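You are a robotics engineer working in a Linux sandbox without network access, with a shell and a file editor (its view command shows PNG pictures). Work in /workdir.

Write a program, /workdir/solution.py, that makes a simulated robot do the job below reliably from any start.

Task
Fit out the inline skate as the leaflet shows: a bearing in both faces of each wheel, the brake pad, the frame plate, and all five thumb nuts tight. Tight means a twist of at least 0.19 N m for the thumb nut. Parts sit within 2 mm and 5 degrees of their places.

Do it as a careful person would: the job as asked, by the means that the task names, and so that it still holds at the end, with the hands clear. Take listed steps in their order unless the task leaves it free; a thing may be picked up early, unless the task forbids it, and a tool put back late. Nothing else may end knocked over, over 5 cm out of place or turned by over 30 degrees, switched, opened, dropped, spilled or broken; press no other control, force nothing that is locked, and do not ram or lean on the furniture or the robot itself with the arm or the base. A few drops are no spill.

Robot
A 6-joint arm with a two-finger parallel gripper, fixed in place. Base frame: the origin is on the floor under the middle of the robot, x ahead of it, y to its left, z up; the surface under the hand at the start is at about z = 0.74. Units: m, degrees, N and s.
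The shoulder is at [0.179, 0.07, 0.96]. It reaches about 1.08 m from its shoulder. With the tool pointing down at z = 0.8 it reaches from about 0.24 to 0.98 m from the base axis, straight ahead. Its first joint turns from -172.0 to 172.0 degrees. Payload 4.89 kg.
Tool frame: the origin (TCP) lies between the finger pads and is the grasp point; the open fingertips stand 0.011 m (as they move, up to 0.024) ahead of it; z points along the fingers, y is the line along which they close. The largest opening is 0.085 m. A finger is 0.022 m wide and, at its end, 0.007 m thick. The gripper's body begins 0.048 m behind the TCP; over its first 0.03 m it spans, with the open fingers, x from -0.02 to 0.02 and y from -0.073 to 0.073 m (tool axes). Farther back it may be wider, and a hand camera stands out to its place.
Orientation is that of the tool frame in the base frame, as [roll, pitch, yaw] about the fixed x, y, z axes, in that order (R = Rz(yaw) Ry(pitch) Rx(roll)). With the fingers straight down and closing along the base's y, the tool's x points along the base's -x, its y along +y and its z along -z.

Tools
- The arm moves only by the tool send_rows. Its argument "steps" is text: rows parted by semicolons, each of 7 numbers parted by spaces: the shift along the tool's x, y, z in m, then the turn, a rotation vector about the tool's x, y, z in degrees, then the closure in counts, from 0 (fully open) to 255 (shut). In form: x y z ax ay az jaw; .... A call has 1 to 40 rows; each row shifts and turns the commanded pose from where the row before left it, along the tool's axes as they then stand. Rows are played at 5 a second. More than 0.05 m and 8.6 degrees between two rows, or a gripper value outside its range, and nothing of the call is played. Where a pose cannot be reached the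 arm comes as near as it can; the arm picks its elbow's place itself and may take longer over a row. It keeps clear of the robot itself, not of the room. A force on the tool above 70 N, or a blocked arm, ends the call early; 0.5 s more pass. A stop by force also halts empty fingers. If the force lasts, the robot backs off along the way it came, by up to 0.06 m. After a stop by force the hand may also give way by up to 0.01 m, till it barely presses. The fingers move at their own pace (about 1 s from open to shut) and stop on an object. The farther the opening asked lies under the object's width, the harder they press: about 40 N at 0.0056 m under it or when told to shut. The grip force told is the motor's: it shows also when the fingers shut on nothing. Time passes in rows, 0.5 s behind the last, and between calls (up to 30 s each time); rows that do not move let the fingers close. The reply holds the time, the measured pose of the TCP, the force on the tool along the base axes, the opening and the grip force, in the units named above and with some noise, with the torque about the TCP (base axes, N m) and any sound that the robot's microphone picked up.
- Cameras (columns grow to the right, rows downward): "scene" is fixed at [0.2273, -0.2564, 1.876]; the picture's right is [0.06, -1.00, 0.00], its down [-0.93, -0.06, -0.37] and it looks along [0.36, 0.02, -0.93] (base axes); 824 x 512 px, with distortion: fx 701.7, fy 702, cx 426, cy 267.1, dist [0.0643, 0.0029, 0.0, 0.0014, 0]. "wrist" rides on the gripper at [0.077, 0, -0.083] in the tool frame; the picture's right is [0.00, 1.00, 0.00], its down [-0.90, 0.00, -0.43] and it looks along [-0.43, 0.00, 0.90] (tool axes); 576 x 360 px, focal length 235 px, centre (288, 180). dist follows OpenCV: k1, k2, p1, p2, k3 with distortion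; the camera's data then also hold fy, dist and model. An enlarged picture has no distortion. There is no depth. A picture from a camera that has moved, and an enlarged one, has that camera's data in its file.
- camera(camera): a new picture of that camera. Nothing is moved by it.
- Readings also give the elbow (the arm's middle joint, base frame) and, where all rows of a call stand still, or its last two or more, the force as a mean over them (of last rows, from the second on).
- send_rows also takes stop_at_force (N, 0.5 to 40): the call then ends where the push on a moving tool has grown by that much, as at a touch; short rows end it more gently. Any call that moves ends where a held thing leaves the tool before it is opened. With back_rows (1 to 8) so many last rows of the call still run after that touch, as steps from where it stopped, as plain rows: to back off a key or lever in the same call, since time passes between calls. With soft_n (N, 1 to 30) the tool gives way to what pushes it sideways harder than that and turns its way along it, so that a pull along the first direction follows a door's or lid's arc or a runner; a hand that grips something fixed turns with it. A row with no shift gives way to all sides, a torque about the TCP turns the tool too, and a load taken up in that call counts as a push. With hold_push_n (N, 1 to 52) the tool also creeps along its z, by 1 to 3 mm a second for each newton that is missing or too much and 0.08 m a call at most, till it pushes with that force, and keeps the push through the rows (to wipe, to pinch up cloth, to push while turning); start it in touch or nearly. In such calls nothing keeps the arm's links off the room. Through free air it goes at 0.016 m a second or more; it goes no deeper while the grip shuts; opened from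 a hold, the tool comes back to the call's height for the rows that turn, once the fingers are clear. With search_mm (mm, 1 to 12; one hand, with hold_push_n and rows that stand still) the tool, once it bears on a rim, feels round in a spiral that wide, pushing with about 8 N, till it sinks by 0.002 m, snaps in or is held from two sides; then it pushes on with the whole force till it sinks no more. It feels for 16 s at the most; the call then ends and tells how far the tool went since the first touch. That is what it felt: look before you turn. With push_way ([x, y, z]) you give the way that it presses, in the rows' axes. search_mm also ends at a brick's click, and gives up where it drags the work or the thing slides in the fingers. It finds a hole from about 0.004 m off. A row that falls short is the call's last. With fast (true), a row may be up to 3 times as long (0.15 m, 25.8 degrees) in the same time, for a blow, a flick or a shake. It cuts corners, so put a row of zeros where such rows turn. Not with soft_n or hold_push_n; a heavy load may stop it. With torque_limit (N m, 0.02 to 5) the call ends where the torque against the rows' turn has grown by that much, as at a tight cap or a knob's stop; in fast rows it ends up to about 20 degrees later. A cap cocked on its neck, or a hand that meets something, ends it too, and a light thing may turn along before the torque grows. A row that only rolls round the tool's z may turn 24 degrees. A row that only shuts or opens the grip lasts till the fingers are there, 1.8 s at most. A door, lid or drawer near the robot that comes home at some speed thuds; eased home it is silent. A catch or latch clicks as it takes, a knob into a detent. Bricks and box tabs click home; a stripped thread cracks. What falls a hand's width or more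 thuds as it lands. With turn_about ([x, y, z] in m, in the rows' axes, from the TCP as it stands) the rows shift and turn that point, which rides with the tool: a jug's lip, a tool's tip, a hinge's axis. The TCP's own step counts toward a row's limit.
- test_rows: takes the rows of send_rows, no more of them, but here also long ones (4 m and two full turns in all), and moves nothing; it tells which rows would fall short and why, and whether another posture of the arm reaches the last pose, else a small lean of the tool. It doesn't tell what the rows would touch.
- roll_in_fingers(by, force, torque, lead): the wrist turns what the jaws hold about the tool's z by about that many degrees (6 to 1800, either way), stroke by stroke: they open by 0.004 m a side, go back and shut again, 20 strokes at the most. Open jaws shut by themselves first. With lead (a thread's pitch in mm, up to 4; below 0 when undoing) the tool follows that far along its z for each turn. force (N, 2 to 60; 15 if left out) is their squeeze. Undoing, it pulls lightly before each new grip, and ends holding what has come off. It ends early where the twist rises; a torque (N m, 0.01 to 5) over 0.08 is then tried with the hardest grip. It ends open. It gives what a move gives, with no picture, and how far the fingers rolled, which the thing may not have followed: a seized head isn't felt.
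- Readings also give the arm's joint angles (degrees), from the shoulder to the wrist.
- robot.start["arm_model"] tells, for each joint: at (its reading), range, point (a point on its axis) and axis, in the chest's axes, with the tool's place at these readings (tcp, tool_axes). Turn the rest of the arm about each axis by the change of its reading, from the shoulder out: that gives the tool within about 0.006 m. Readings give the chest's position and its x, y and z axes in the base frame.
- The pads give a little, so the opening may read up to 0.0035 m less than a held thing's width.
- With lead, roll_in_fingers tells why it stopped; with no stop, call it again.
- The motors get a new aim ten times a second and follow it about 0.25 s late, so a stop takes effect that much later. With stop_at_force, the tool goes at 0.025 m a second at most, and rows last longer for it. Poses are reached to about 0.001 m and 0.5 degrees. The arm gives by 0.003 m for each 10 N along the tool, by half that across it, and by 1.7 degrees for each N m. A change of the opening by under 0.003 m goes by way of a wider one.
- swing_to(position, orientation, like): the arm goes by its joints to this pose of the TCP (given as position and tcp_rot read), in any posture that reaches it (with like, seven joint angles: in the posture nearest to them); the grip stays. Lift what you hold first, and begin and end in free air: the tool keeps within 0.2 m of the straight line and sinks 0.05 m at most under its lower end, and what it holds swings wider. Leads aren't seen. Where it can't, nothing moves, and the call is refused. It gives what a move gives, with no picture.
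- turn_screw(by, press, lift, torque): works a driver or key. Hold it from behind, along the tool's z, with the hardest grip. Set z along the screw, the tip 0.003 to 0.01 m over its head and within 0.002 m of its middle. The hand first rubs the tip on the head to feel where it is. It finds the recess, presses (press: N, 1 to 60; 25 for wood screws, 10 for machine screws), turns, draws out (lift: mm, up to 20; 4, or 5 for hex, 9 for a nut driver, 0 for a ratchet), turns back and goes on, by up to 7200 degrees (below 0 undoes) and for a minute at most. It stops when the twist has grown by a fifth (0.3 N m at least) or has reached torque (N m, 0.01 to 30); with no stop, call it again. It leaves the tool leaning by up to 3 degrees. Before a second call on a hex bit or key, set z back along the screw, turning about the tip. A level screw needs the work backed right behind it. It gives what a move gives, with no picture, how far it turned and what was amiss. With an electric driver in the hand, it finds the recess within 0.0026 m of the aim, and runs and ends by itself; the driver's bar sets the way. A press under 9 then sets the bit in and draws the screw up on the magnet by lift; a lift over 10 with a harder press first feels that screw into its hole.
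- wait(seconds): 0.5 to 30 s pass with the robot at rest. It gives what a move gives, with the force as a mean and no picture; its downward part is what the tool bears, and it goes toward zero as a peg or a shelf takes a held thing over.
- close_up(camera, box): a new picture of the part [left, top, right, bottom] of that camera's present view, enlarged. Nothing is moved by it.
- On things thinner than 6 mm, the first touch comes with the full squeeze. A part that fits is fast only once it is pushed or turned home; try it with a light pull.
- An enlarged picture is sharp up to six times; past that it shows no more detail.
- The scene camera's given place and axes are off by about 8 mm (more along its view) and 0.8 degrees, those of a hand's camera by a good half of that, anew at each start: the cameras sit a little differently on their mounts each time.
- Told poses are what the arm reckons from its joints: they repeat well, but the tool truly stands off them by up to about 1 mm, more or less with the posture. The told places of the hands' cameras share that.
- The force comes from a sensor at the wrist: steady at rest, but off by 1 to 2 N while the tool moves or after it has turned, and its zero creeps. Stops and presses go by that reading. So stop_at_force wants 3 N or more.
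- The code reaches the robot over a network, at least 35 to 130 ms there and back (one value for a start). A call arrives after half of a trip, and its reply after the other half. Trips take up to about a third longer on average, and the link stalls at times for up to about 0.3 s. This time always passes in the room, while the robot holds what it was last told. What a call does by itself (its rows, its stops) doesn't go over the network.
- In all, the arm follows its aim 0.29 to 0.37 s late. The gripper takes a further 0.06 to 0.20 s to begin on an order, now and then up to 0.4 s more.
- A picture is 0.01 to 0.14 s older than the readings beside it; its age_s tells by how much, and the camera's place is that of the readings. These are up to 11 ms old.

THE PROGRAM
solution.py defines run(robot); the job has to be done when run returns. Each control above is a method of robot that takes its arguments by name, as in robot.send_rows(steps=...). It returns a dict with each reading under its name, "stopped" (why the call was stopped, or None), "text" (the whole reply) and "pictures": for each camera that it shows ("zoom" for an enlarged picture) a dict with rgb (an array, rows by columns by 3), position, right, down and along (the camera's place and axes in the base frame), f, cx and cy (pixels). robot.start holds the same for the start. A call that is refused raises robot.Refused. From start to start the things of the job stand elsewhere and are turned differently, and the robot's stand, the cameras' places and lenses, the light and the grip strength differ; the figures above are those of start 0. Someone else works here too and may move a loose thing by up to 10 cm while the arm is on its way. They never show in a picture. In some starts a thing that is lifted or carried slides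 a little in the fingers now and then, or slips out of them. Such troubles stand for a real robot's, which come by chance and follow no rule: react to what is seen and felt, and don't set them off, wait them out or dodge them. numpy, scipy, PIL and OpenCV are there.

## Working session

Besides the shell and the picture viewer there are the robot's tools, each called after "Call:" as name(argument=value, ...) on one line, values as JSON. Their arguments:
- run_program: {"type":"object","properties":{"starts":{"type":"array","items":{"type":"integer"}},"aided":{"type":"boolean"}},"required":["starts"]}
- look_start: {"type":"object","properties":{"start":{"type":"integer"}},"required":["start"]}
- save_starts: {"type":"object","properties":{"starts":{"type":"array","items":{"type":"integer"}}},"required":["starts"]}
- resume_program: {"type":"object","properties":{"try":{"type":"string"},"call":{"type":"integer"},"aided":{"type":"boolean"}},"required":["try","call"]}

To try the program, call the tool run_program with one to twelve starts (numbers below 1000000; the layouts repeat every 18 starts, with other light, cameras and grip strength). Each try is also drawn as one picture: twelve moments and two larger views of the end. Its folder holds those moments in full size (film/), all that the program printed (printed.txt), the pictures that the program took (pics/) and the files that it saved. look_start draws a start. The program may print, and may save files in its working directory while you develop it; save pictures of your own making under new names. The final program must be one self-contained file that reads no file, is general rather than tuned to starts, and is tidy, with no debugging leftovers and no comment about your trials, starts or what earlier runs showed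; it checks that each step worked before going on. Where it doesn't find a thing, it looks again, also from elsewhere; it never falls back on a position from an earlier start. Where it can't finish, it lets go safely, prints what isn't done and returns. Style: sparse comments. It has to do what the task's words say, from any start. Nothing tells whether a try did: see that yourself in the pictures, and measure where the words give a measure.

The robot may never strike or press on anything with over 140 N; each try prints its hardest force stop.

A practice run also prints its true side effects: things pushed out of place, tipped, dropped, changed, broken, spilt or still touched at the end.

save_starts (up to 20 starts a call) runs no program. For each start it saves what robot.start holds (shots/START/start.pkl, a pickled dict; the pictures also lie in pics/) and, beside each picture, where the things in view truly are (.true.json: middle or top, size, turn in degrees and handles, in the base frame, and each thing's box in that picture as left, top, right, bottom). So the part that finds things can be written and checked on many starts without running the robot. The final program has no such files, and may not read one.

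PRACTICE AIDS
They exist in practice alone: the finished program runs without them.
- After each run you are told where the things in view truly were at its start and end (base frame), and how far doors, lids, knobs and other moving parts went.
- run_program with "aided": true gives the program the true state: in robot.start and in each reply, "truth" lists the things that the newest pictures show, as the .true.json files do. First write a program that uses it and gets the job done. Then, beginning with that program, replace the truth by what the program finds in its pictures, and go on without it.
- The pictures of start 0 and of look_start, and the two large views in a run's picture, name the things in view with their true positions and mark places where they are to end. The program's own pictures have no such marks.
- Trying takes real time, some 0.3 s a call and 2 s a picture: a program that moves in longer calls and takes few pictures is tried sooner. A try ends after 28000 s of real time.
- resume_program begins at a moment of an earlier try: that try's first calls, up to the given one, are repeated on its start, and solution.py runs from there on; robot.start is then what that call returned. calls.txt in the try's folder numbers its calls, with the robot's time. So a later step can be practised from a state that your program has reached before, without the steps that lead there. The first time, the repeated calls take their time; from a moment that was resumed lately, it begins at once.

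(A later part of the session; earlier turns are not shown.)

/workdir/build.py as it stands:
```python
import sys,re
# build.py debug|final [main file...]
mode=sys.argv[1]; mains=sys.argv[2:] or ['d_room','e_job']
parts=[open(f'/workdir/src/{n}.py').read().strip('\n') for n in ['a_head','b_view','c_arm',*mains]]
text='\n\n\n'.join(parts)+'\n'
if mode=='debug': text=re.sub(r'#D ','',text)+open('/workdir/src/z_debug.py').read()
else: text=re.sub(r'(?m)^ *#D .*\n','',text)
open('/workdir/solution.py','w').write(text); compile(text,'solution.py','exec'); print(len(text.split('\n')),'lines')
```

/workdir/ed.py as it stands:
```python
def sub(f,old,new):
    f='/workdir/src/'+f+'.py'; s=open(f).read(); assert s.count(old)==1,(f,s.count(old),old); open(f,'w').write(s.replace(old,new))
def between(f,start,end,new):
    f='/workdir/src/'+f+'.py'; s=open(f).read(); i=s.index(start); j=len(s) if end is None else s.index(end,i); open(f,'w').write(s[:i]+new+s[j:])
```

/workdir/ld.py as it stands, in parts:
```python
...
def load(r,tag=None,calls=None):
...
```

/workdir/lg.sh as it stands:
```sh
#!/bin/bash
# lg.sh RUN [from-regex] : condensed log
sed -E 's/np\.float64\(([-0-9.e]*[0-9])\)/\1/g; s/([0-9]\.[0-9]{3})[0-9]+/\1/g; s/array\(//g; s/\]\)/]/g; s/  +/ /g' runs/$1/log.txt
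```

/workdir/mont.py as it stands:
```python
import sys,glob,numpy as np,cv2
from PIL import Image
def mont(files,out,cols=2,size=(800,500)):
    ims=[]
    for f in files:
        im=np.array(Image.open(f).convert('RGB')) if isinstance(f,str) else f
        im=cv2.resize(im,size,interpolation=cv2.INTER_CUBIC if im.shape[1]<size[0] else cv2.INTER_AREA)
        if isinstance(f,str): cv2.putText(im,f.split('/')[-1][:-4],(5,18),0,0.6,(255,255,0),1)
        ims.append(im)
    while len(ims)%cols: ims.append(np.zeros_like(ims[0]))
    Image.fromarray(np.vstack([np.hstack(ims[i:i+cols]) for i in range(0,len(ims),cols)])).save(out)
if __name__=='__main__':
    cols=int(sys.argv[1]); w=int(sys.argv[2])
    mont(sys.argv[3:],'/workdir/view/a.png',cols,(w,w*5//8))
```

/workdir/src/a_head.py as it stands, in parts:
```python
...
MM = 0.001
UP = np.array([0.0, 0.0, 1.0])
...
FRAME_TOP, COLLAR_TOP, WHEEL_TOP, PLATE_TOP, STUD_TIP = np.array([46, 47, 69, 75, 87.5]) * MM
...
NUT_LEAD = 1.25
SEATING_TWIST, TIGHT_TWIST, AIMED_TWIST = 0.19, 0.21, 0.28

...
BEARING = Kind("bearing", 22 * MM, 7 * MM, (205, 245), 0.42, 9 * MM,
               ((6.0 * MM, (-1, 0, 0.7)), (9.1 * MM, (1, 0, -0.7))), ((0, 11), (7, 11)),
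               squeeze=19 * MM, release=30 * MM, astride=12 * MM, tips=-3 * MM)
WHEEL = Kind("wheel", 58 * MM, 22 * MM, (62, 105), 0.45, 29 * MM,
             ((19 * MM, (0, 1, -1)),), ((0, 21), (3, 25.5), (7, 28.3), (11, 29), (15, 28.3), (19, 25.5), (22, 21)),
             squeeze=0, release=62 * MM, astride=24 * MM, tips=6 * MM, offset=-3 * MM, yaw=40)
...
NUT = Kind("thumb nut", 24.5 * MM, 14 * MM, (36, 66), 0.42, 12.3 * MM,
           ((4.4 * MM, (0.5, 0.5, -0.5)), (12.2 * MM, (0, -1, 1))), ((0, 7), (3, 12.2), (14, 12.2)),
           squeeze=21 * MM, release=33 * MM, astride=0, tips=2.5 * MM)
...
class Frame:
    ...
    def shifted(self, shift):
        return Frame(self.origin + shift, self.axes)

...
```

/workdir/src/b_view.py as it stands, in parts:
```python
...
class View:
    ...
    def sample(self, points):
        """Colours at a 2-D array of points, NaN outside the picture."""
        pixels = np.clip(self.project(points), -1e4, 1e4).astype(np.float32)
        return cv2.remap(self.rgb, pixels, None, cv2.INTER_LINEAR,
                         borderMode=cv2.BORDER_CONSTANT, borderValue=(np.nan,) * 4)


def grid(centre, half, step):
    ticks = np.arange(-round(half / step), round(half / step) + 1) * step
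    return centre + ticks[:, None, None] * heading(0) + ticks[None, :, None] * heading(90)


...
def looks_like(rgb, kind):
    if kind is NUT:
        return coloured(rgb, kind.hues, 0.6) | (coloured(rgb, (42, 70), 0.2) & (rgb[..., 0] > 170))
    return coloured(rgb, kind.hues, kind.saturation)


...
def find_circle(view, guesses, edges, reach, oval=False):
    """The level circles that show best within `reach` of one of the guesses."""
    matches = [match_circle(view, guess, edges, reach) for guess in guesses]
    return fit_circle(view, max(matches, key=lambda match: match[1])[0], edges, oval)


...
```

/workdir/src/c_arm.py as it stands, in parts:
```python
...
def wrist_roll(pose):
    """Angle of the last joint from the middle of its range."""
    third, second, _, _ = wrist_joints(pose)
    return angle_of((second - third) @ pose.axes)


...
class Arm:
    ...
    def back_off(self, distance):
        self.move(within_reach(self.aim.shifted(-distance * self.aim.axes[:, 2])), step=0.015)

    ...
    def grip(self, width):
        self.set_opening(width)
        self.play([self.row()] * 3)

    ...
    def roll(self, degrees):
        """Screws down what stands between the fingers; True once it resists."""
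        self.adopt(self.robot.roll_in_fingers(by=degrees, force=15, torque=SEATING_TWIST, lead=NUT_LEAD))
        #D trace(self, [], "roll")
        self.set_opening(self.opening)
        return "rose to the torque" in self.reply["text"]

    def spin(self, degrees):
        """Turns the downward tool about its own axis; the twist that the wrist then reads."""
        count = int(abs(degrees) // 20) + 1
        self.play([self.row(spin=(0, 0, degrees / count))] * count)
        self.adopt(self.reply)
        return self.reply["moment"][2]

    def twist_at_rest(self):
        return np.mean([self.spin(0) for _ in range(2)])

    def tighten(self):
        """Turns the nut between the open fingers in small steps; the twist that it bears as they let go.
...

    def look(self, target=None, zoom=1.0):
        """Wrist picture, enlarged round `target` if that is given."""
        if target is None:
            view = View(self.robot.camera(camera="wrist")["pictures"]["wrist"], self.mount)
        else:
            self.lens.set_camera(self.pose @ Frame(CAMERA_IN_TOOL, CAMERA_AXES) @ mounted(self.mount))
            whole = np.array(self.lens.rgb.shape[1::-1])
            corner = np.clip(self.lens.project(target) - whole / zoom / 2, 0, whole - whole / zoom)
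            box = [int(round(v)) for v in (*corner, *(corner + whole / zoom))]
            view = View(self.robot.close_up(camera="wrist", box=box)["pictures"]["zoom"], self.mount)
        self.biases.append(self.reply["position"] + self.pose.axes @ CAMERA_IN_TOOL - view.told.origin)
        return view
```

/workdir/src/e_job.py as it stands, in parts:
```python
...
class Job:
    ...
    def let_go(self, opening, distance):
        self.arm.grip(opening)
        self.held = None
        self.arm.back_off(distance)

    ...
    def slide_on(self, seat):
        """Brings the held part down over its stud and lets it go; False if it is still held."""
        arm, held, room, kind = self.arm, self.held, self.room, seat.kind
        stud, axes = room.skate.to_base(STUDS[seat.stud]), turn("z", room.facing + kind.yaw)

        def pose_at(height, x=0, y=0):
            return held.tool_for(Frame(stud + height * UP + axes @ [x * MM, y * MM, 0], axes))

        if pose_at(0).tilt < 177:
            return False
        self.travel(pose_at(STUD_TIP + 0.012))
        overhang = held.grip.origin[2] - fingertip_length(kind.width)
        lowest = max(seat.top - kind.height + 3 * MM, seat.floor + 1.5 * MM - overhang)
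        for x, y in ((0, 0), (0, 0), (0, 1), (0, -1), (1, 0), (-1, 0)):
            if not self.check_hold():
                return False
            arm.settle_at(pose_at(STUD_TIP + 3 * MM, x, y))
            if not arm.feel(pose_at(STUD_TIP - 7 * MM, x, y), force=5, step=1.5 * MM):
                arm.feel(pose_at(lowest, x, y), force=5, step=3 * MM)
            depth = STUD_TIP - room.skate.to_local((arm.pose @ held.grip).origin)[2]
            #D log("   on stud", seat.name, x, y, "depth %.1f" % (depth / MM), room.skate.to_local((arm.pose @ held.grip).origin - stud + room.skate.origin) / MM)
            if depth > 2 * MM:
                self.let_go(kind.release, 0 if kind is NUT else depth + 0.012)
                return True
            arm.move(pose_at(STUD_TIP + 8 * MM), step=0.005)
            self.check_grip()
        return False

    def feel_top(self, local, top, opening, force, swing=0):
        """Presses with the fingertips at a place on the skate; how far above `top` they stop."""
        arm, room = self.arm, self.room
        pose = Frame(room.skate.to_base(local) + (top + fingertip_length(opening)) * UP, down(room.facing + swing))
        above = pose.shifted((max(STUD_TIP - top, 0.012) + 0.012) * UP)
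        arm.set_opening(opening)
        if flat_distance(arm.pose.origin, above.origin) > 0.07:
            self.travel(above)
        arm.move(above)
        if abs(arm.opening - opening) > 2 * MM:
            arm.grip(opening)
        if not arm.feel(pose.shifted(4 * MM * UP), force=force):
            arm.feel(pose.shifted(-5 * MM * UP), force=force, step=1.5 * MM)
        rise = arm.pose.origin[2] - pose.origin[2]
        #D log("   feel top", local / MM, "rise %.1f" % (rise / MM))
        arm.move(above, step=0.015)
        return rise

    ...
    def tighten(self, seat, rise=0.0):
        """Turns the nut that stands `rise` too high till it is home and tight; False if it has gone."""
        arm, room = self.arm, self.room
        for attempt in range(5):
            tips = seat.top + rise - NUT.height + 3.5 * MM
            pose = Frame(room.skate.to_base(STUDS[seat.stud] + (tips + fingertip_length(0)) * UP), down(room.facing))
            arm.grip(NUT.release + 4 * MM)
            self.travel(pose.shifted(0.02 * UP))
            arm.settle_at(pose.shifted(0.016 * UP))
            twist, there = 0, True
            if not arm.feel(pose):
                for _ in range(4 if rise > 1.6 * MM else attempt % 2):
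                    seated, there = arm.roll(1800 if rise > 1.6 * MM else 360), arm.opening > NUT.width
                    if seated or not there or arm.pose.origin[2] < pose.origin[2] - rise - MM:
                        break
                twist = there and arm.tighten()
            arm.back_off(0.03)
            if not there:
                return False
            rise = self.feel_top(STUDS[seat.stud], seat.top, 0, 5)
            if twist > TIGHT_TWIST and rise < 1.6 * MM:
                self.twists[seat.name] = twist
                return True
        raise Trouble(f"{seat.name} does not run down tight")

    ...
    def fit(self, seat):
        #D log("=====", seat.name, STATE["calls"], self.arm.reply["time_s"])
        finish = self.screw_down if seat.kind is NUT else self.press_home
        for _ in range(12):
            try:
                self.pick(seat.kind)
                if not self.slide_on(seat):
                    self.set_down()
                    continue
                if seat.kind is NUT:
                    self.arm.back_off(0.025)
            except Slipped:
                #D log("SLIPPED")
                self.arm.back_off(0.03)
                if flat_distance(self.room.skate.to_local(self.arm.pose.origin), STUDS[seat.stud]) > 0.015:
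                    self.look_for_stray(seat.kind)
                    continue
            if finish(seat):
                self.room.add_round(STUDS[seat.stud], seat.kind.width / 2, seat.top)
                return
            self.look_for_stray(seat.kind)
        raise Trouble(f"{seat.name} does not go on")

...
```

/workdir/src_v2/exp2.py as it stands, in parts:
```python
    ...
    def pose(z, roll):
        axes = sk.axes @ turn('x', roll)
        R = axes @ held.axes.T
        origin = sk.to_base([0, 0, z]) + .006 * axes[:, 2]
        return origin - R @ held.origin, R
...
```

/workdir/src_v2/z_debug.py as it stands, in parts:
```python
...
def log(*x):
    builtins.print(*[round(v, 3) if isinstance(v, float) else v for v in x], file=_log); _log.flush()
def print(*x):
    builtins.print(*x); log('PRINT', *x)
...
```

```bash
cd /workdir; ./lg.sh 029_start23 | awk '/===== upper bearing 1/{f=1} /===== upper bearing 4/{f=0} f' | grep -E "=====|in hand|on stud|held|settle_at|slide_on/fit .*stop_at|hover" | cut -c1-200; echo; ./lg.sh 029_start26 | awk '/===== plate/{f=1} /===== thumb nut 1/{f=0} f' | grep -E "plate (fit|in hand|on studs)|held plate|plates|feel top|lay_plate" | cut -c1-260
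```

```text
===== upper bearing 1 245 468.6
 at hover bearing [732.68 56.63 757.27] [-0.02 0.19 0. ]
 held [ 0.01 0. 20.42] tilt 0
 in hand bearing ([1.26, 0.08, 0. ], [0.32, 0.08, 1.24], 0.012, 0.104)
 257 492.4 w840 settle_at/slide_on/fit 4 [ 651.6 -136.8 851.6] yaw 0 lag 0.5 F [0.1, 0.4, -0.2] op 0.022 12.5 
 258 493.9 w843 settle_at/slide_on/fit 4 [ 651.6 -136.8 851.6] yaw 0 lag 0.5 F [0.0, 0.3, -0.6] op 0.022 12.2 
 259 495.6 w846 settle_at/slide_on/fit 4 [ 651.7 -136.7 851.5] yaw 0 lag 0.7 F [-0.2, 0.4, -0.4] op 0.022 12.7 
 260 497.1 w849 settle_at/slide_on/fit 4 [ 652. -137. 852.5] yaw 0 lag 1.2 F [0.1, 0.3, -0.3] op 0.022 12.6 
 261 498.9 w852 slide_on/fit 8 {'stop_at_force': 5} [ 651.5 -136.8 848.8] yaw 0 lag 7.4 F [0.0, 0.0, -0.2] op 0.022 12.0 ['stopped in row 6: force; ']
 on stud upper bearing 1 0 0 depth -0.1 [ 0.08 -0.09 87.59]
 in hand bearing ([-0.65, -0.12, -0. ], [-1.54, -0.12, 1.16], -0.043, 0.082)
 264 502.5 w860 settle_at/slide_on/fit 4 [ 651.4 -135.9 851. ] yaw -0 lag 1.6 F [-0.1, 0.1, 0.3] op 0.022 12.0 
 265 504.1 w863 settle_at/slide_on/fit 4 [ 650.3 -137.1 852.2] yaw 0 lag 1.3 F [0.0, 0.1, -0.2] op 0.022 11.7 
 266 505.7 w866 settle_at/slide_on/fit 4 [ 651.1 -136.9 851. ] yaw 0 lag 1.1 F [0.1, 0.1, -0.7] op 0.022 12.5 
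 267 507.3 w870 settle_at/slide_on/fit 4 [ 651.3 -135.9 852. ] yaw 0 lag 1.2 F [0.0, -0.2, -0.5] op 0.022 13.1 
 268 509.5 w874 slide_on/fit 7 {'stop_at_force': 5} [ 650.6 -136.4 841.8] yaw 0 lag 0.7 F [-0.6, 0.5, 0.5] op 0.022 11.9 
 269 510.9 w877 slide_on/fit 3 {'stop_at_force': 5} [ 650.6 -136.5 834.9] yaw 0 lag 0.8 F [-0.5, -0.7, 0.0] op 0.022 12.2 
 on stud upper bearing 1 0 0 depth 13.8 [-0.06 -0.35 73.69]
===== upper bearing 2 277 525.7
 at hover bearing [737.87 0.98 757.27] [-0.02 0.16 0. ]
 held [ 0.42 0. 19.91] tilt 0
 in hand bearing ([-0.08, 0.23, 0. ], [-0.35, 0.23, 0.34], 0.014, 0.049)
 289 547.0 w941 settle_at/slide_on/fit 4 [ 650.9 -198.3 851.1] yaw 0 lag 1.0 F [-0.5, 0.3, 0.0] op 0.022 8.5 
 290 548.6 w944 settle_at/slide_on/fit 4 [ 650.9 -199.4 851.5] yaw 0 lag 1.0 F [0.0, 0.3, 0.0] op 0.022 8.6 
 291 550.2 w949 settle_at/slide_on/fit 4 [ 651. -198.5 851.5] yaw 0 lag 0.8 F [0.1, 0.3, 0.1] op 0.022 8.9 
 292 551.8 w952 settle_at/slide_on/fit 4 [ 650.9 -199.4 851.1] yaw -0 lag 1.3 F [-0.2, 0.2, -0.5] op 0.022 8.5 
 293 554.0 w956 slide_on/fit 7 {'stop_at_force': 5} [ 650.7 -198.4 841.1] yaw 0 lag 0.8 F [0.2, 0.2, 0.0] op 0.022 8.7 
 294 555.4 w958 slide_on/fit 3 {'stop_at_force': 5} [ 650.7 -198.7 834.2] yaw 0 lag 0.7 F [0.1, 0.2, -0.2] op 0.022 8.7 
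 on stud upper bearing 2 0 0 depth 14.0 [ 0.01 0.01 73.49]
===== upper bearing 3 302 570.2
 at hover bearing [788.37 61.86 757.27] [0.07 0.22 0. ]
 held [ 0.13 0. 20.81] tilt 0
 in hand bearing ([ 0.47, 0.1 , -0. ], [-0.29, 0.1 , 0.99], 0.016, 0.086)
 314 592.6 w1003 settle_at/slide_on/fit 4 [ 650.7 -260.6 852.5] yaw -0 lag 0.9 F [0.3, 0.0, -0.1] op 0.022 11.8 
 315 594.2 w1004 settle_at/slide_on/fit 4 [ 650.8 -260.6 852.5] yaw -0 lag 0.9 F [0.1, 0.0, -0.1] op 0.022 11.6 
 316 596.0 w1006 settle_at/slide_on/fit 4 [ 651.5 -260.7 851.8] yaw 0 lag 0.7 F [-0.2, -0.2, 0.3] op 0.022 12.5 
 317 597.5 w1008 settle_at/slide_on/fit 4 [ 651.5 -260.6 851.7] yaw 0 lag 0.9 F [0.2, -0.5, 0.1] op 0.022 11.9 
 318 599.4 w1010 slide_on/fit 7 {'stop_at_force': 5} [ 651.6 -260.6 847.9] yaw 0 lag 6.0 F [-0.1, 0.2, -0.2] op 0.022 11.4 ['stopped in row 6: force; ']
 on stud upper bearing 3 0 0 depth 1.2 [-0.05 0.47 86.3 ]
 in hand bearing ([-0.77, 0. , -0. ], [-1.68, 0. , 1.17], -0.108, 0.062)
 at hover bearing [ 561.42 -218.93 740.27] [0.11 0.49 0. ]
 held [-0.35 0. 24.01] tilt 0
 in hand bearing ([0.35, 0.19, 0. ], [0.1 , 0.19, 0.33], 0.009, 0.066)
 337 632.0 w1050 settle_at/slide_on/fit 4 [ 649.9 -261.2 855.8] yaw 0 lag 1.2 F [0.1, -0.1, -0.3] op 0.022 8.8 
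 338 633.6 w1051 settle_at/slide_on/fit 4 [ 651. -260. 854.8] yaw 0 lag 1.4 F [-0.4, 0.1, -0.1] op 0.022 8.9 
 339 635.1 w1054 settle_at/slide_on/fit 4 [ 650.2 -261.3 856. ] yaw 0 lag 1.3 F [0.0, 0.1, -0.3] op 0.022 9.0 
 340 636.8 w1056 settle_at/slide_on/fit 4 [ 650.7 -260.8 854.7] yaw 0 lag 1.1 F [-0.2, 0.2, 0.0] op 0.022 9.0 
 341 639.0 w1059 slide_on/fit 7 {'stop_at_force': 5} [ 650.8 -260.6 845.4] yaw 0 lag 0.6 F [-0.3, -0.2, 0.1] op 0.022 9.1 
 342 640.5 w1062 slide_on/fit 4 {'stop_at_force': 5} [ 650.4 -260.2 834.8] yaw 0 lag 0.9 F [0.3, 0.0, -0.1] op 0.022 8.8 
 on stud upper bearing 3 0 0 depth 17.5 [-0.62 -0.2 70. ]

plates [Frame(origin=[ 0.7 , -0.43, 0.76], axes=[[ 0.98, 0.22, 0. ],
 plate fit [1.67 0.71 0.35] [0.33 0.15] [ 0. -0.01 -0. 0.02 0. -0.01] [1.044, 1.055, 1.055]
 plate fit [ 0. 0. -0.01] [-0. 0.] [ 0. -0.01 -0. 0.03 0. -0.01] [1.039, 1.054, 1.06]
 held plate [ 8.27 -10.69 10.72] [179.8 -0. 179.98]
 370 713.1 w1143 travel/lay_plate/fit_frame_plate 30 [ 610.8 -166.3 886.1] yaw -90 lag 1.4 F [-3.8, 0.0, -4.1] op 0.05 32.6 
 plate fit [ 0.17 -0.26 0.72] [ 0.28 -0.16] [-0. -0.07 0. 0.15 -0. -0.07] [0.96, 1.06, 1.033]
 plate fit [-0. -0. -0.] [-0. 0.] [ 0. -0.07 -0. 0.15 0. -0.07] [0.949, 1.054, 1.033]
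 plate in hand [ 8.1 -10.94 10. ] [ 179.8 -0.27 -179.86] [ 8.12 11. -9.92] ([0.611, -0.157, 0.871], -90.0, 0, [0.868, 0.875]
 372 715.9 w1149 lay_plate/fit_frame_plate 9 [ 603. -166.3 859.3] yaw -90 lag 0.7 F [-2.8, 0.3, -4.7] op 0.05 32.5 
 plate fit [ 0.12 -0.14 -1. ] [-0.24 0.21] [-0. 0.02 0. -0.03 -0. 0.02] [1.055, 1.047, 1.036]
 plate fit [ 0. 0. -0.] [-0. -0.] [ 0. 0.02 -0. -0.03 0. 0.02] [1.069, 1.057, 1.042]
 plate in hand [ 7.98 -11.09 11. ] [179.8 -0.03 179.93] [ 8. 11.11 -8.96] ([0.61, -0.157, 0.846], -90.0, 25, [0.831, 0.861]
 374 717.7 w1153 settle_at/lay_plate/fit_frame_plate 4 [ 603.2 -166.3 852.3] yaw -90 lag 0.4 F [-2.8, -0.1, -4.9] op 0.05 33.2 
 375 719.4 w1155 lay_plate/fit_frame_plate 11 {'stop_at_force': 5} [ 603.3 -166.3 849.3] yaw -90 lag 7.3 F [-0.4, 0.3, -1.9] op 0.05 33.0 ['stopped in row 5: force; ']
 plate on studs 0 0 [-0. 0.33 88.63] ([0.61, -0.157, 0.836], -90.0, 25, [0.822, 0.85]
 376 721.2 w1159 lay_plate/fit_frame_plate 5 [ 602.9 -166.9 858.4] yaw -90 lag 1.2 F [-0.3, -0.3, -2.0] op 0.05 33.0 
 plate fit [ 0.09 -0.1 0.45] [-0.05 -0.01] [ 0. 0. -0. -0.01 0. 0. ] [1.072, 1.066, 1.054]
 plate fit [0. 0. 0.] [-0. -0.] [ 0. 0. -0. -0.01 0. 0. ] [1.067, 1.06, 1.048]
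 plate in hand [ 7.9 -11.19 10.54] [179.8 0.01 179.94] [ 7.91 11.21 -9.42] ([0.609, -0.158, 0.845], -90.0, 25, [0.832, 0.859]
 378 723.0 w1162 settle_at/lay_plate/fit_frame_plate 4 [ 605. -166.2 851.6] yaw -90 lag 0.7 F [0.0, -0.1, -2.0] op 0.05 32.6 
 379 724.5 w1165 settle_at/lay_plate/fit_frame_plate 4 [ 604.2 -166.5 852.3] yaw -90 lag 0.8 F [-0.2, -0.2, -1.5] op 0.05 32.5 
 380 726.1 w1167 settle_at/lay_plate/fit_frame_plate 4 [ 604. -165.6 850.9] yaw -90 lag 1.6 F [0.5, -0.2, -0.9] op 0.05 32.9 
 381 727.7 w1170 settle_at/lay_plate/fit_frame_plate 4 [ 604.7 -166.6 852.2] yaw -90 lag 0.8 F [-0.5, 0.2, -1.6] op 0.05 33.1 
 382 729.6 w1173 lay_plate/fit_frame_plate 11 {'stop_at_force': 5} [ 604.5 -166.8 850.2] yaw -90 lag 8.6 F [-1.1, 0.0, 0.3] op 0.05 32.4 ['stopped in row 6: force; ']
 plate on studs 0 1.2 [ 0.56 1.16 89.92] ([0.611, -0.158, 0.837], -90.0, 25, [0.823, 0.85]
 383 731.3 w1176 lay_plate/fit_frame_plate 5 [ 603.7 -166. 858. ] yaw -90 lag 0.8 F [0.6, -0.5, -2.2] op 0.05 32.9 
 plate fit [ 0.04 -0.26 -0.29] [ 0.01 -0. ] [ 0. 0.01 -0. -0.02 0. 0.01] [1.063, 1.064, 1.037]
 plate fit [ 0. -0. -0.] [ 0. -0.] [ 0. 0.01 -0. -0.03 0. 0.01] [1.067, 1.067, 1.04]
 plate in hand [ 7.86 -11.45 10.83] [179.8 0. 179.94] [ 7.87 11.47 -9.13] ([0.61, -0.157, 0.845], -90.0, 25, [0.831, 0.858]
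 385 733.2 w1179 settle_at/lay_plate/fit_frame_plate 4 [ 602.1 -166.3 851.6] yaw -90 lag 1.0 F [0.0, -0.4, -1.3] op 0.05 33.1 
 386 734.8 w1180 settle_at/lay_plate/fit_frame_plate 4 [ 602.2 -166.3 852.1] yaw -90 lag 0.5 F [0.1, -0.5, -1.5] op 0.05 32.4 
 387 736.3 w1182 settle_at/lay_plate/fit_frame_plate 4 [ 602.5 -166.4 852.6] yaw -90 lag 1.0 F [0.0, 0.1, -1.3] op 0.05 32.6 
 388 738.0 w1184 settle_at/lay_plate/fit_frame_plate 4 [ 602.6 -166.2 852.1] yaw -90 lag 0.9 F [0.2, -0.3, -1.2] op 0.05 32.3 
 389 740.6 w1187 lay_plate/fit_frame_plate 10 {'stop_at_force': 5} [ 601.5 -166.6 845.1] yaw -90 lag 3.4 F [0.0, 0.3, -2.1] op 0.05 32.9 ['stopped in row 10: force; ']
 plate on studs 0 -1.2 [ 0.3 -1.94 84.48] ([0.608, -0.157, 0.832], -90.0, 25, [0.818, 0.846]
 390 742.2 w1189 grip/let_go/lay_plate/fit_frame_plate 3 [ 601.2 -165.4 845.4] yaw -90 lag 1.4 F [0.1, -0.1, 0.0] op 0.056 0.1 
 391 744.2 w1191 back_off/let_go/lay_plate/fit_frame_plate 6 [ 584.6 -165.7 880.9] yaw -90 lag 1.3 F [-0.1, 0.2, -0.1] op 0.056 0.0 
 feel top [-28.5 2. 0. ] rise 0.2
 feel top [-90.5 2. 0. ] rise 0.4
 feel top [93. 2. 0.] rise 0.3
```

```bash
cd /workdir && for r in runs/01[89]* runs/020* runs/025_start53 runs/029_start2[346]; do n=$(basename $r); echo "$n: $(./lg.sh $n | grep -E 'plate on studs' | sed -E 's/ *plate on studs//; s/\(\[.*//' | tr '\n' ';')  PAD $(./lg.sh $n | awk '/===== brake/{f=1} /===== plate/{f=0} f' | grep -E 'on stud|feel top' | sed -E 's/ *on stud brake pad//; s/feel top.*rise/rise/; s/\[.*//' | tr '\n' ';')"; done; cat > t32.py <<'E'
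from ld import *
runs='019_start18 020_start20 020_start21 020_start53 025_start53 029_start23 029_start24 029_start26'.split()
old=((6*MM,(-1,0,1)),(9.1*MM,(1,0,-1)))
for r in runs:
    d=[]
    for v in load(r,'check_hold'):
        if looks_like(v.sample(grid(v.target,0.011,0.0005)),BEARING).mean()>0.12:
            a,b=(find_circle(v,[v.target],E,7*MM,True) for E in (old,BEARING.edges))
            if a and b: d.append(np.r_[(a.centre-v.target)@v.R/MM,(b.centre-v.target)@v.R/MM][[0,1,3,4]])
    print(r,np.median(d,0))
E
python3 t32.py
```

```text
018_start14:  0 0 [-0.15 -0.06 83.86] ;  PAD  0 0 depth 36.8 ; rise 0.7;
019_start18:  0 0 [ 0.56 -0.48 83.47] ;  PAD  0 0 depth 36.5 ; rise -0.1;
019_start19:  0 0 [ 0.15 -0.2 82.59] ;  PAD  0 0 depth 2.3 ; rise -0.3;
019_start25:  0 0 [ 0.27 0.33 82.06] ;  PAD  0 0 depth 36.6 ; rise -0.3;
019_start35:   PAD 
020_start20:  0 0 [ 0.26 0.42 83.93] ;  PAD  0 0 depth 1.8 ; 0 0 depth 1.7 ; 0 1 depth 30.7 ; rise 0.3;
020_start21:  0 0 [ 0.13 0.11 83.09] ;  PAD  0 0 depth 2.1 ; rise 0.3;
020_start22:  0 0 [ 0.34 -0.03 82.57] ;  PAD  0 0 depth 18.4 ; rise 0.3;
020_start53:  0 0 [-0.05 -0.38 83.02] ;  PAD  0 0 depth 37.2 ; rise 0.0;
025_start53:  0 0 [ 0.45 -0.38 82.49] ;  PAD  0 0 depth 38.1 ; rise 0.3;
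029_start23:  0 0 [-0.13 -0.16 82.52] ;  PAD  0 0 depth 18.6 ; rise 0.3;
029_start24:  0 0 [ 0.27 -0.06 83.23] ;  PAD  0 0 depth 1.9 ; 0 0 depth 1.6 ; 0 1 depth 37.3 ; rise 0.3;
029_start26:  0 0 [-0. 0.33 88.63] ; 0 1.2 [ 0.56 1.16 89.92] ; 0 -1.2 [ 0.3 -1.94 84.48] ;  PAD  0 0 depth 1.7 ; 0 0 depth 2.4 ; rise 0.2;
019_start18 [-0.33  0.48 -0.4   0.48]
020_start20 [-0.01  0.65 -0.07  0.66]
020_start21 [-0.32 -0.2  -0.36 -0.19]
020_start53 [0.06 0.18 0.02 0.18]
025_start53 [-0.14  0.47 -0.19  0.47]
029_start23 [-0.26  0.08 -0.3   0.08]
029_start24 [-0.18  0.16 -0.25  0.16]
029_start26 [-0.03  0.05 -0.09  0.05]
```

```bash
cd /workdir && python3 - <<'E'
from ed import *
between('c_arm','    def twist_at_rest(self):','    def look(self','''    def tighten(self, enough):
        """Turns the nut between the open fingers in small steps; the twist that it bore at the last one.

        A weak grip slips from flute to flute; once that has happened, `enough` will do.
        """
        opening = self.asked_opening
        self.spin(wrist_roll(self.pose) - 50)
        idle = np.mean([self.spin(4) for _ in range(3)][1:])
        self.grip(0)
        #D twists = []
        for aim in [AIMED_TWIST] * 11 + [enough] * 22:
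            loaded = self.spin(3)
            #D twists.append(loaded - idle)
            if loaded > idle + aim:
                break
        self.grip(opening)
        #D log("TWIST", np.array(twists), "idle %.2f open %.2f" % (idle, self.reply["moment"][2]))
        return loaded - (self.reply["moment"][2] + self.spin(0)) / 2

''')
sub('a_head','SEATING_TWIST, TIGHT_TWIST, AIMED_TWIST = 0.19, 0.21, 0.28','TIGHT_TWIST, AIMED_TWIST = 0.19, 0.28')
sub('c_arm','torque=SEATING_TWIST','torque=TIGHT_TWIST')
sub('e_job','''        for attempt in range(5):
            tips''','''        for attempt, margin in enumerate((0.025, 0.025, 0.02, 0.015, 0.01, 0.005)):
            tips''')
sub('e_job','twist = there and arm.tighten()','twist = there and arm.tighten(TIGHT_TWIST + 2 * margin)')
sub('e_job','if twist > TIGHT_TWIST and rise','if twist > TIGHT_TWIST + margin and rise')
sub('e_job','above = pose.shifted((max(STUD_TIP - top, 0.012) + 0.012) * UP)','above = pose.shifted((STUD_TIP + WHEEL.height + 6 * MM - top) * UP)')
sub('e_job','self.let_go(kind.release, 0 if kind is NUT else depth + 0.012)','self.let_go(kind.release, depth + 0.024)')
sub('e_job','''                if seat.kind is NUT:
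                    self.arm.back_off(0.025)
''','')
E
python3 build.py debug; for r in runs/01[89]* runs/020* runs/025* runs/029*; do n=$(basename $r); echo "$n $(./lg.sh $n | grep -E 'grip/.*op 0.05[0-9]* [0-9]{2}' | head -3 | sed -E 's/.* op //' | tr '\n' ';')"; done
```

```text
1776 lines
018_start14 0.057 32.9 ;0.057 32.9 ;0.058 32.8 ;
019_start18 0.058 41.0 ;0.057 41.1 ;0.056 41.1 ;
019_start19 0.056 29.3 ;0.058 30.1 ;0.057 29.8 ;
019_start25 0.057 35.6 ;0.057 35.6 ;0.058 35.5 ;
019_start35 0.058 41.1 ;0.056 40.6 ;0.058 41.3 ;
020_start20 0.058 41.7 ;0.058 42.4 ;0.057 41.5 ;
020_start21 0.058 25.8 ;0.058 25.7 ;0.058 25.6 ;
020_start22 0.057 28.8 ;0.058 28.9 ;0.056 28.8 ;
020_start53 0.058 23.1 ;0.056 23.8 ;0.058 23.3 ;
025_start20 
025_start21 
025_start22 0.057 28.8 ;0.057 28.7 ;0.058 28.7 ;
025_start53 0.058 24.2 ;0.056 23.7 ;0.058 23.9 ;
029_start20 
029_start23 0.058 43.9 ;0.056 43.0 ;0.058 44.0 ;
029_start24 0.058 22.3 ;0.058 22.0 ;0.058 21.6 ;
029_start26 0.057 32.3 ;0.057 32.6 ;0.057 32.6 ;
```

Call:
run_program(starts=[27,28,29,30,31,33,34,40], aided=true)

```text
start 27: the program ran to its end; ended at 2215 s after 842 calls; force stops 0; side effects: none; picture: runs/031_start27/film.png
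truly, at the start (base frame, m): ball bearing middle [0.593, 0.198, 0.76], turned -90.0 degrees; ball bearing middle [0.593, 0.142, 0.76], turned -90.0 degrees; ball bearing middle [0.649, 0.198, 0.76], turned -90.0 degrees; ball bearing middle [0.649, 0.142, 0.76], turned -90.0 degrees; ball bearing middle [0.705, 0.198, 0.76], turned -90.0 degrees; ball bearing middle [0.705, 0.142, 0.76], turned -90.0 degrees; ball bearing middle [0.761, 0.198, 0.76], turned -90.0 degrees; ball bearing middle [0.761, 0.142, 0.76], turned -90.0 degrees; skate wheel middle [0.558, 0.297, 0.751], turned 11.0 degrees; skate wheel middle [0.653, 0.394, 0.751], turned 143.0 degrees; skate wheel middle [0.792, 0.321, 0.751], turned 63.0 degrees; skate wheel middle [0.886, 0.358, 0.751], turned -115.0 degrees; brake pad middle [0.585, -0.177, 0.751], turned 118.0 degrees; outer frame plate middle [0.686, -0.389, 0.755], turned -7.0 degrees; thumb nut middle [0.76, -0.569, 0.747], turned 102.0 degrees; thumb nut middle [0.653, -0.559, 0.747], turned -70.0 degrees
truly, at the end (base frame, m): skate wheel middle [0.65, 0.013, 0.798], turned 11.0 degrees; skate wheel middle [0.65, -0.05, 0.798], turned 144.0 degrees; skate wheel middle [0.65, -0.111, 0.798], turned 62.0 degrees; skate wheel middle [0.65, -0.174, 0.798], turned -115.0 degrees; brake pad middle [0.658, -0.23, 0.798], turned 147.0 degrees; outer frame plate middle [0.66, -0.108, 0.813], turned -90.0 degrees; thumb nut middle [0.658, -0.23, 0.822], turned 30.0 degrees; thumb nut middle [0.65, 0.013, 0.823], turned 140.0 degrees; thumb nut middle [0.65, -0.049, 0.823], turned -27.0 degrees; thumb nut middle [0.65, -0.111, 0.823], turned -177.0 degrees; thumb nut middle [0.65, -0.173, 0.823], turned 125.0 degrees; bearing board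 middle [0.677, 0.17, 0.751], turned -90.0 degrees; frame rest middle [0.686, -0.389, 0.746], turned -7.0 degrees; leaflet middle [0.944, 0.016, 0.873], turned -88.0 degrees
The skate is fitted out; the nuts bore 0.30, 0.33, 0.37, 0.28, 0.33 N m.

start 28: the program ran to its end; ended at 2238 s after 865 calls; force stops 0; side effects: none; picture: runs/031_start28/film.png
truly, at the start (base frame, m): ball bearing middle [0.676, 0.186, 0.76], turned -85.0 degrees; ball bearing middle [0.68, 0.13, 0.76], turned -85.0 degrees; ball bearing middle [0.731, 0.191, 0.76], turned -85.0 degrees; ball bearing middle [0.736, 0.135, 0.76], turned -85.0 degrees; ball bearing middle [0.787, 0.195, 0.76], turned -85.0 degrees; ball bearing middle [0.792, 0.14, 0.76], turned -85.0 degrees; ball bearing middle [0.843, 0.2, 0.76], turned -85.0 degrees; ball bearing middle [0.848, 0.144, 0.76], turned -85.0 degrees; skate wheel middle [0.663, 0.387, 0.751], turned 59.0 degrees; skate wheel middle [0.712, 0.29, 0.751], turned -104.0 degrees; skate wheel middle [0.607, 0.289, 0.751], turned 30.0 degrees; skate wheel middle [0.869, 0.358, 0.751], turned 71.0 degrees; brake pad middle [0.785, -0.512, 0.751], turned 158.0 degrees; outer frame plate middle [0.76, -0.345, 0.755], turned -3.0 degrees; thumb nut middle [0.614, -0.192, 0.747], turned -8.0 degrees; thumb nut middle [0.648, -0.474, 0.747], turned 76.0 degrees
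truly, at the end (base frame, m): skate wheel middle [0.7, -0.111, 0.798], turned 59.0 degrees; skate wheel middle [0.7, -0.049, 0.798], turned -102.0 degrees; skate wheel middle [0.7, 0.013, 0.798], turned 29.0 degrees; skate wheel middle [0.7, -0.173, 0.798], turned 72.0 degrees; brake pad middle [0.708, -0.23, 0.798], turned 158.0 degrees; outer frame plate middle [0.711, -0.108, 0.813], turned -90.0 degrees; thumb nut middle [0.7, 0.013, 0.823], turned -6.0 degrees; thumb nut middle [0.7, -0.173, 0.823], turned 76.0 degrees; thumb nut middle [0.708, -0.23, 0.822], turned -65.0 degrees; thumb nut middle [0.7, -0.111, 0.823], turned 109.0 degrees; thumb nut middle [0.7, -0.049, 0.823], turned 50.0 degrees; frame rest middle [0.76, -0.345, 0.746], turned -3.0 degrees; bearing board middle [0.762, 0.165, 0.751], turned -85.0 degrees; leaflet middle [0.991, 0.028, 0.873], turned -91.0 degrees
The skate is fitted out; the nuts bore 0.30, 0.36, 0.29, 0.34, 0.34 N m.

start 29: the program ran to its end; ended at 2335 s after 940 calls; force stops 0; side effects: none; picture: runs/031_start29/film.png
truly, at the start (base frame, m): ball bearing middle [0.78, -0.103, 0.76], turned -131.0 degrees; ball bearing middle [0.743, -0.145, 0.76], turned -131.0 degrees; ball bearing middle [0.822, -0.139, 0.76], turned -131.0 degrees; ball bearing middle [0.785, -0.182, 0.76], turned -131.0 degrees; ball bearing middle [0.864, -0.176, 0.76], turned -131.0 degrees; ball bearing middle [0.828, -0.218, 0.76], turned -131.0 degrees; ball bearing middle [0.907, -0.212, 0.76], turned -131.0 degrees; ball bearing middle [0.87, -0.255, 0.76], turned -131.0 degrees; skate wheel middle [0.543, -0.275, 0.751], turned -9.0 degrees; skate wheel middle [0.845, 0.037, 0.751], turned 171.0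 degrees; skate wheel middle [0.965, 0.028, 0.751], turned 128.0 degrees; skate wheel middle [1.009, -0.078, 0.751], turned -149.0 degrees; brake pad middle [0.544, -0.748, 0.751], turned -169.0 degrees; outer frame plate middle [0.419, -0.516, 0.755], turned -40.0 degrees; thumb nut middle [0.565, -0.619, 0.747], turned 141.0 degrees; thumb nut middle [0.437, -0.34, 0.747], turned 79.0 degrees
truly, at the end (base frame, m): skate wheel middle [0.681, -0.238, 0.798], turned 10.0 degrees; skate wheel middle [0.637, -0.282, 0.798], turned 172.0 degrees; skate wheel middle [0.594, -0.327, 0.798], turned 129.0 degrees; skate wheel middle [0.549, -0.37, 0.798], turned -143.0 degrees; brake pad middle [0.515, -0.416, 0.798], turned -170.0 degrees; outer frame plate middle [0.603, -0.332, 0.813], turned -135.0 degrees; thumb nut middle [0.515, -0.416, 0.822], turned 93.0 degrees; thumb nut middle [0.681, -0.238, 0.823], turned 78.0 degrees; thumb nut middle [0.637, -0.282, 0.823], turned 9.0 degrees; thumb nut middle [0.593, -0.326, 0.823], turned -44.0 degrees; thumb nut middle [0.549, -0.37, 0.823], turned 113.0 degrees; frame rest middle [0.419, -0.516, 0.746], turned -40.0 degrees; bearing board middle [0.825, -0.179, 0.751], turned -131.0 degrees; leaflet middle [0.897, -0.441, 0.873], turned -136.0 degrees
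The skate is fitted out; the nuts bore 0.28, 0.24, 0.25, 0.27, 0.25 N m.

start 30: the program ran to its end; ended at 2086 s after 770 calls; force stops 0; side effects: none; picture: runs/031_start30/film.png
truly, at the start (base frame, m): ball bearing middle [0.616, -0.017, 0.76], turned -90.0 degrees; ball bearing middle [0.616, -0.073, 0.76], turned -90.0 degrees; ball bearing middle [0.672, -0.017, 0.76], turned -90.0 degrees; ball bearing middle [0.672, -0.073, 0.76], turned -90.0 degrees; ball bearing middle [0.728, -0.017, 0.76], turned -90.0 degrees; ball bearing middle [0.728, -0.073, 0.76], turned -90.0 degrees; ball bearing middle [0.784, -0.017, 0.76], turned -90.0 degrees; ball bearing middle [0.784, -0.073, 0.76], turned -90.0 degrees; skate wheel middle [0.577, 0.191, 0.751], turned 47.0 degrees; skate wheel middle [0.56, -0.19, 0.751], turned -68.0 degrees; skate wheel middle [0.901, 0.108, 0.751], turned -111.0 degrees; skate wheel middle [0.74, 0.069, 0.751], turned -143.0 degrees; brake pad middle [0.643, -0.652, 0.751], turned 5.0 degrees; outer frame plate middle [0.743, -0.535, 0.755], turned -12.0 degrees; thumb nut middle [0.54, -0.665, 0.747], turned -169.0 degrees; thumb nut middle [0.562, -0.373, 0.747], turned 76.0 degrees
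truly, at the end (base frame, m): skate wheel middle [0.65, -0.249, 0.798], turned 45.0 degrees; skate wheel middle [0.65, -0.187, 0.798], turned -67.0 degrees; skate wheel middle [0.65, -0.373, 0.798], turned -135.0 degrees; skate wheel middle [0.65, -0.311, 0.798], turned -142.0 degrees; brake pad middle [0.658, -0.43, 0.798], turned 6.0 degrees; outer frame plate middle [0.661, -0.308, 0.813], turned -90.0 degrees; thumb nut middle [0.65, -0.249, 0.823], turned -167.0 degrees; thumb nut middle [0.65, -0.187, 0.823], turned 75.0 degrees; thumb nut middle [0.65, -0.373, 0.823], turned 39.0 degrees; thumb nut middle [0.65, -0.311, 0.823], turned -75.0 degrees; thumb nut middle [0.658, -0.43, 0.822], turned -12.0 degrees; frame rest middle [0.743, -0.535, 0.746], turned -12.0 degrees; bearing board middle [0.7, -0.045, 0.751], turned -90.0 degrees; leaflet middle [0.942, -0.164, 0.873], turned -91.0 degrees
The skate is fitted out; the nuts bore 0.43, 0.40, 0.40, 0.32, 0.32 N m.

start 31: the program ran to its end; ended at 1565 s after 777 calls; force stops 0; side effects: none; picture: runs/031_start31/film.png
truly, at the start (base frame, m): ball bearing middle [0.541, 0.141, 0.76], turned -91.0 degrees; ball bearing middle [0.54, 0.085, 0.76], turned -91.0 degrees; ball bearing middle [0.597, 0.14, 0.76], turned -91.0 degrees; ball bearing middle [0.596, 0.084, 0.76], turned -91.0 degrees; ball bearing middle [0.653, 0.14, 0.76], turned -91.0 degrees; ball bearing middle [0.652, 0.084, 0.76], turned -91.0 degrees; ball bearing middle [0.709, 0.139, 0.76], turned -91.0 degrees; ball bearing middle [0.708, 0.083, 0.76], turned -91.0 degrees; skate wheel middle [0.591, 0.237, 0.751], turned -148.0 degrees; skate wheel middle [0.513, -0.015, 0.751], turned -91.0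 degrees; skate wheel middle [0.583, 0.34, 0.751], turned 31.0 degrees; skate wheel middle [0.734, 0.224, 0.751], turned -170.0 degrees; brake pad middle [0.657, -0.599, 0.751], turned 175.0 degrees; outer frame plate middle [0.675, -0.416, 0.755], turned -3.0 degrees; thumb nut middle [0.489, -0.582, 0.747], turned -47.0 degrees; thumb nut middle [0.871, -0.251, 0.747], turned 47.0 degrees
truly, at the end (base frame, m): skate wheel middle [0.6, -0.099, 0.798], turned -149.0 degrees; skate wheel middle [0.6, -0.037, 0.798], turned -92.0 degrees; skate wheel middle [0.6, -0.161, 0.798], turned 30.0 degrees; skate wheel middle [0.6, -0.223, 0.798], turned -171.0 degrees; brake pad middle [0.608, -0.28, 0.798], turned 175.0 degrees; outer frame plate middle [0.611, -0.158, 0.813], turned -90.0 degrees; thumb nut middle [0.489, -0.582, 0.747], turned -47.0 degrees; thumb nut middle [0.871, -0.251, 0.747], turned 47.0 degrees; thumb nut middle [0.6, -0.037, 0.823], turned 157.0 degrees; thumb nut middle [0.574, -0.505, 0.747], turned 49.0 degrees; thumb nut middle [0.6, -0.099, 0.823], turned 158.0 degrees; bearing board middle [0.624, 0.112, 0.751], turned -91.0 degrees; frame rest middle [0.675, -0.416, 0.746], turned -3.0 degrees
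Stopped: thumb nut 2 does not run down tight.
Not done: thumb nut 2, thumb nut 3, thumb nut 4, thumb nut 5, last check of thumb nut 1, last check of thumb nut 2, last check of thumb nut 3, last check of thumb nut 4, last check of thumb nut 5.

start 33: the program ran to its end; ended at 2304 s after 870 calls; force stops 0; side effects: none; picture: runs/031_start33/film.png
truly, at the start (base frame, m): ball bearing middle [0.566, -0.017, 0.76], turned -90.0 degrees; ball bearing middle [0.566, -0.073, 0.76], turned -90.0 degrees; ball bearing middle [0.622, -0.017, 0.76], turned -90.0 degrees; ball bearing middle [0.622, -0.073, 0.76], turned -90.0 degrees; ball bearing middle [0.678, -0.017, 0.76], turned -90.0 degrees; ball bearing middle [0.678, -0.073, 0.76], turned -90.0 degrees; ball bearing middle [0.734, -0.017, 0.76], turned -90.0 degrees; ball bearing middle [0.734, -0.073, 0.76], turned -90.0 degrees; skate wheel middle [0.692, 0.06, 0.751], turned 177.0 degrees; skate wheel middle [0.528, -0.157, 0.751], turned -109.0 degrees; skate wheel middle [0.87, 0.099, 0.751], turned 97.0 degrees; skate wheel middle [0.669, 0.185, 0.751], turned -34.0 degrees; brake pad middle [0.525, -0.499, 0.751], turned 88.0 degrees; outer frame plate middle [0.676, -0.589, 0.755], turned 2.0 degrees; thumb nut middle [0.849, -0.603, 0.747], turned 129.0 degrees; thumb nut middle [0.621, -0.504, 0.747], turned 114.0 degrees
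truly, at the end (base frame, m): skate wheel middle [0.6, -0.249, 0.798], turned 168.0 degrees; skate wheel middle [0.6, -0.187, 0.798], turned -95.0 degrees; skate wheel middle [0.6, -0.373, 0.798], turned 79.0 degrees; skate wheel middle [0.601, -0.311, 0.798], turned -35.0 degrees; brake pad middle [0.608, -0.43, 0.798], turned 90.0 degrees; outer frame plate middle [0.611, -0.308, 0.813], turned -90.0 degrees; thumb nut middle [0.608, -0.43, 0.822], turned 120.0 degrees; thumb nut middle [0.6, -0.311, 0.823], turned 165.0 degrees; thumb nut middle [0.6, -0.249, 0.823], turned -133.0 degrees; thumb nut middle [0.6, -0.187, 0.823], turned 143.0 degrees; thumb nut middle [0.6, -0.373, 0.823], turned 164.0 degrees; bearing board middle [0.65, -0.045, 0.751], turned -90.0 degrees; frame rest middle [0.676, -0.589, 0.746], turned 2.0 degrees; leaflet middle [0.892, -0.169, 0.873], turned -88.0 degrees
The skate is fitted out; the nuts bore 0.26, 0.27, 0.26, 0.27, 0.25 N m.

start 34: the program ran to its end; ended at 2060 s after 812 calls; force stops 0; side effects: none; picture: runs/031_start34/film.png
truly, at the start (base frame, m): ball bearing middle [0.649, 0.116, 0.76], turned -101.0 degrees; ball bearing middle [0.639, 0.061, 0.76], turned -101.0 degrees; ball bearing middle [0.704, 0.105, 0.76], turned -101.0 degrees; ball bearing middle [0.694, 0.05, 0.76], turned -101.0 degrees; ball bearing middle [0.759, 0.094, 0.76], turned -101.0 degrees; ball bearing middle [0.748, 0.039, 0.76], turned -101.0 degrees; ball bearing middle [0.814, 0.083, 0.76], turned -101.0 degrees; ball bearing middle [0.803, 0.028, 0.76], turned -101.0 degrees; skate wheel middle [0.632, 0.221, 0.751], turned -179.0 degrees; skate wheel middle [0.755, 0.234, 0.751], turned -21.0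 degrees; skate wheel middle [0.853, 0.291, 0.751], turned -83.0 degrees; skate wheel middle [0.979, 0.224, 0.751], turned 50.0 degrees; brake pad middle [0.688, -0.617, 0.751], turned 129.0 degrees; outer frame plate middle [0.718, -0.454, 0.755], turned 2.0 degrees; thumb nut middle [0.597, -0.261, 0.747], turned -155.0 degrees; thumb nut middle [0.941, -0.469, 0.747], turned 94.0 degrees
truly, at the end (base frame, m): skate wheel middle [0.7, -0.087, 0.798], turned -180.0 degrees; skate wheel middle [0.7, -0.15, 0.798], turned -21.0 degrees; skate wheel middle [0.7, -0.211, 0.798], turned -83.0 degrees; skate wheel middle [0.7, -0.273, 0.798], turned 59.0 degrees; brake pad middle [0.708, -0.33, 0.798], turned 128.0 degrees; outer frame plate middle [0.711, -0.208, 0.813], turned -90.0 degrees; thumb nut middle [0.7, -0.087, 0.823], turned -156.0 degrees; thumb nut middle [0.7, -0.273, 0.823], turned 95.0 degrees; thumb nut middle [0.708, -0.33, 0.822], turned 141.0 degrees; thumb nut middle [0.7, -0.211, 0.823], turned 163.0 degrees; thumb nut middle [0.7, -0.149, 0.823], turned 17.0 degrees; frame rest middle [0.718, -0.454, 0.746], turned 2.0 degrees; bearing board middle [0.726, 0.072, 0.751], turned -101.0 degrees; leaflet middle [0.992, -0.078, 0.873], turned -90.0 degrees
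The skate is fitted out; the nuts bore 0.33, 0.29, 0.36, 0.36, 0.30 N m.

start 40: the program ran to its end; ended at 2128 s after 838 calls; force stops 0; side effects: none; picture: runs/031_start40/film.png
truly, at the start (base frame, m): ball bearing middle [0.619, 0.166, 0.76], turned -92.0 degrees; ball bearing middle [0.617, 0.11, 0.76], turned -92.0 degrees; ball bearing middle [0.675, 0.164, 0.76], turned -92.0 degrees; ball bearing middle [0.673, 0.108, 0.76], turned -92.0 degrees; ball bearing middle [0.73, 0.162, 0.76], turned -92.0 degrees; ball bearing middle [0.729, 0.106, 0.76], turned -92.0 degrees; ball bearing middle [0.786, 0.161, 0.76], turned -92.0 degrees; ball bearing middle [0.785, 0.105, 0.76], turned -92.0 degrees; skate wheel middle [0.587, 0.258, 0.751], turned 174.0 degrees; skate wheel middle [0.868, 0.371, 0.751], turned 119.0 degrees; skate wheel middle [0.71, 0.263, 0.751], turned -133.0 degrees; skate wheel middle [0.745, 0.393, 0.751], turned -153.0 degrees; brake pad middle [0.604, -0.191, 0.751], turned -49.0 degrees; outer frame plate middle [0.741, -0.344, 0.755], turned -3.0 degrees; thumb nut middle [0.802, -0.514, 0.747], turned 132.0 degrees; thumb nut middle [0.652, -0.43, 0.747], turned -3.0 degrees
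truly, at the end (base frame, m): skate wheel middle [0.7, 0.012, 0.798], turned -155.0 degrees; skate wheel middle [0.7, -0.173, 0.798], turned 116.0 degrees; skate wheel middle [0.7, -0.049, 0.798], turned -133.0 degrees; skate wheel middle [0.7, -0.111, 0.798], turned -153.0 degrees; brake pad middle [0.708, -0.23, 0.798], turned -48.0 degrees; outer frame plate middle [0.711, -0.109, 0.813], turned -90.0 degrees; thumb nut middle [0.708, -0.23, 0.822], turned 62.0 degrees; thumb nut middle [0.7, -0.049, 0.823], turned -3.0 degrees; thumb nut middle [0.7, -0.111, 0.823], turned -81.0 degrees; thumb nut middle [0.7, 0.013, 0.823], turned -96.0 degrees; thumb nut middle [0.7, -0.173, 0.823], turned -25.0 degrees; bearing board middle [0.702, 0.135, 0.751], turned -92.0 degrees; frame rest middle [0.741, -0.344, 0.746], turned -3.0 degrees; leaflet middle [0.991, 0.009, 0.873], turned -90.0 degrees
The skate is fitted out; the nuts bore 0.28, 0.32, 0.34, 0.36, 0.30 N m.
```

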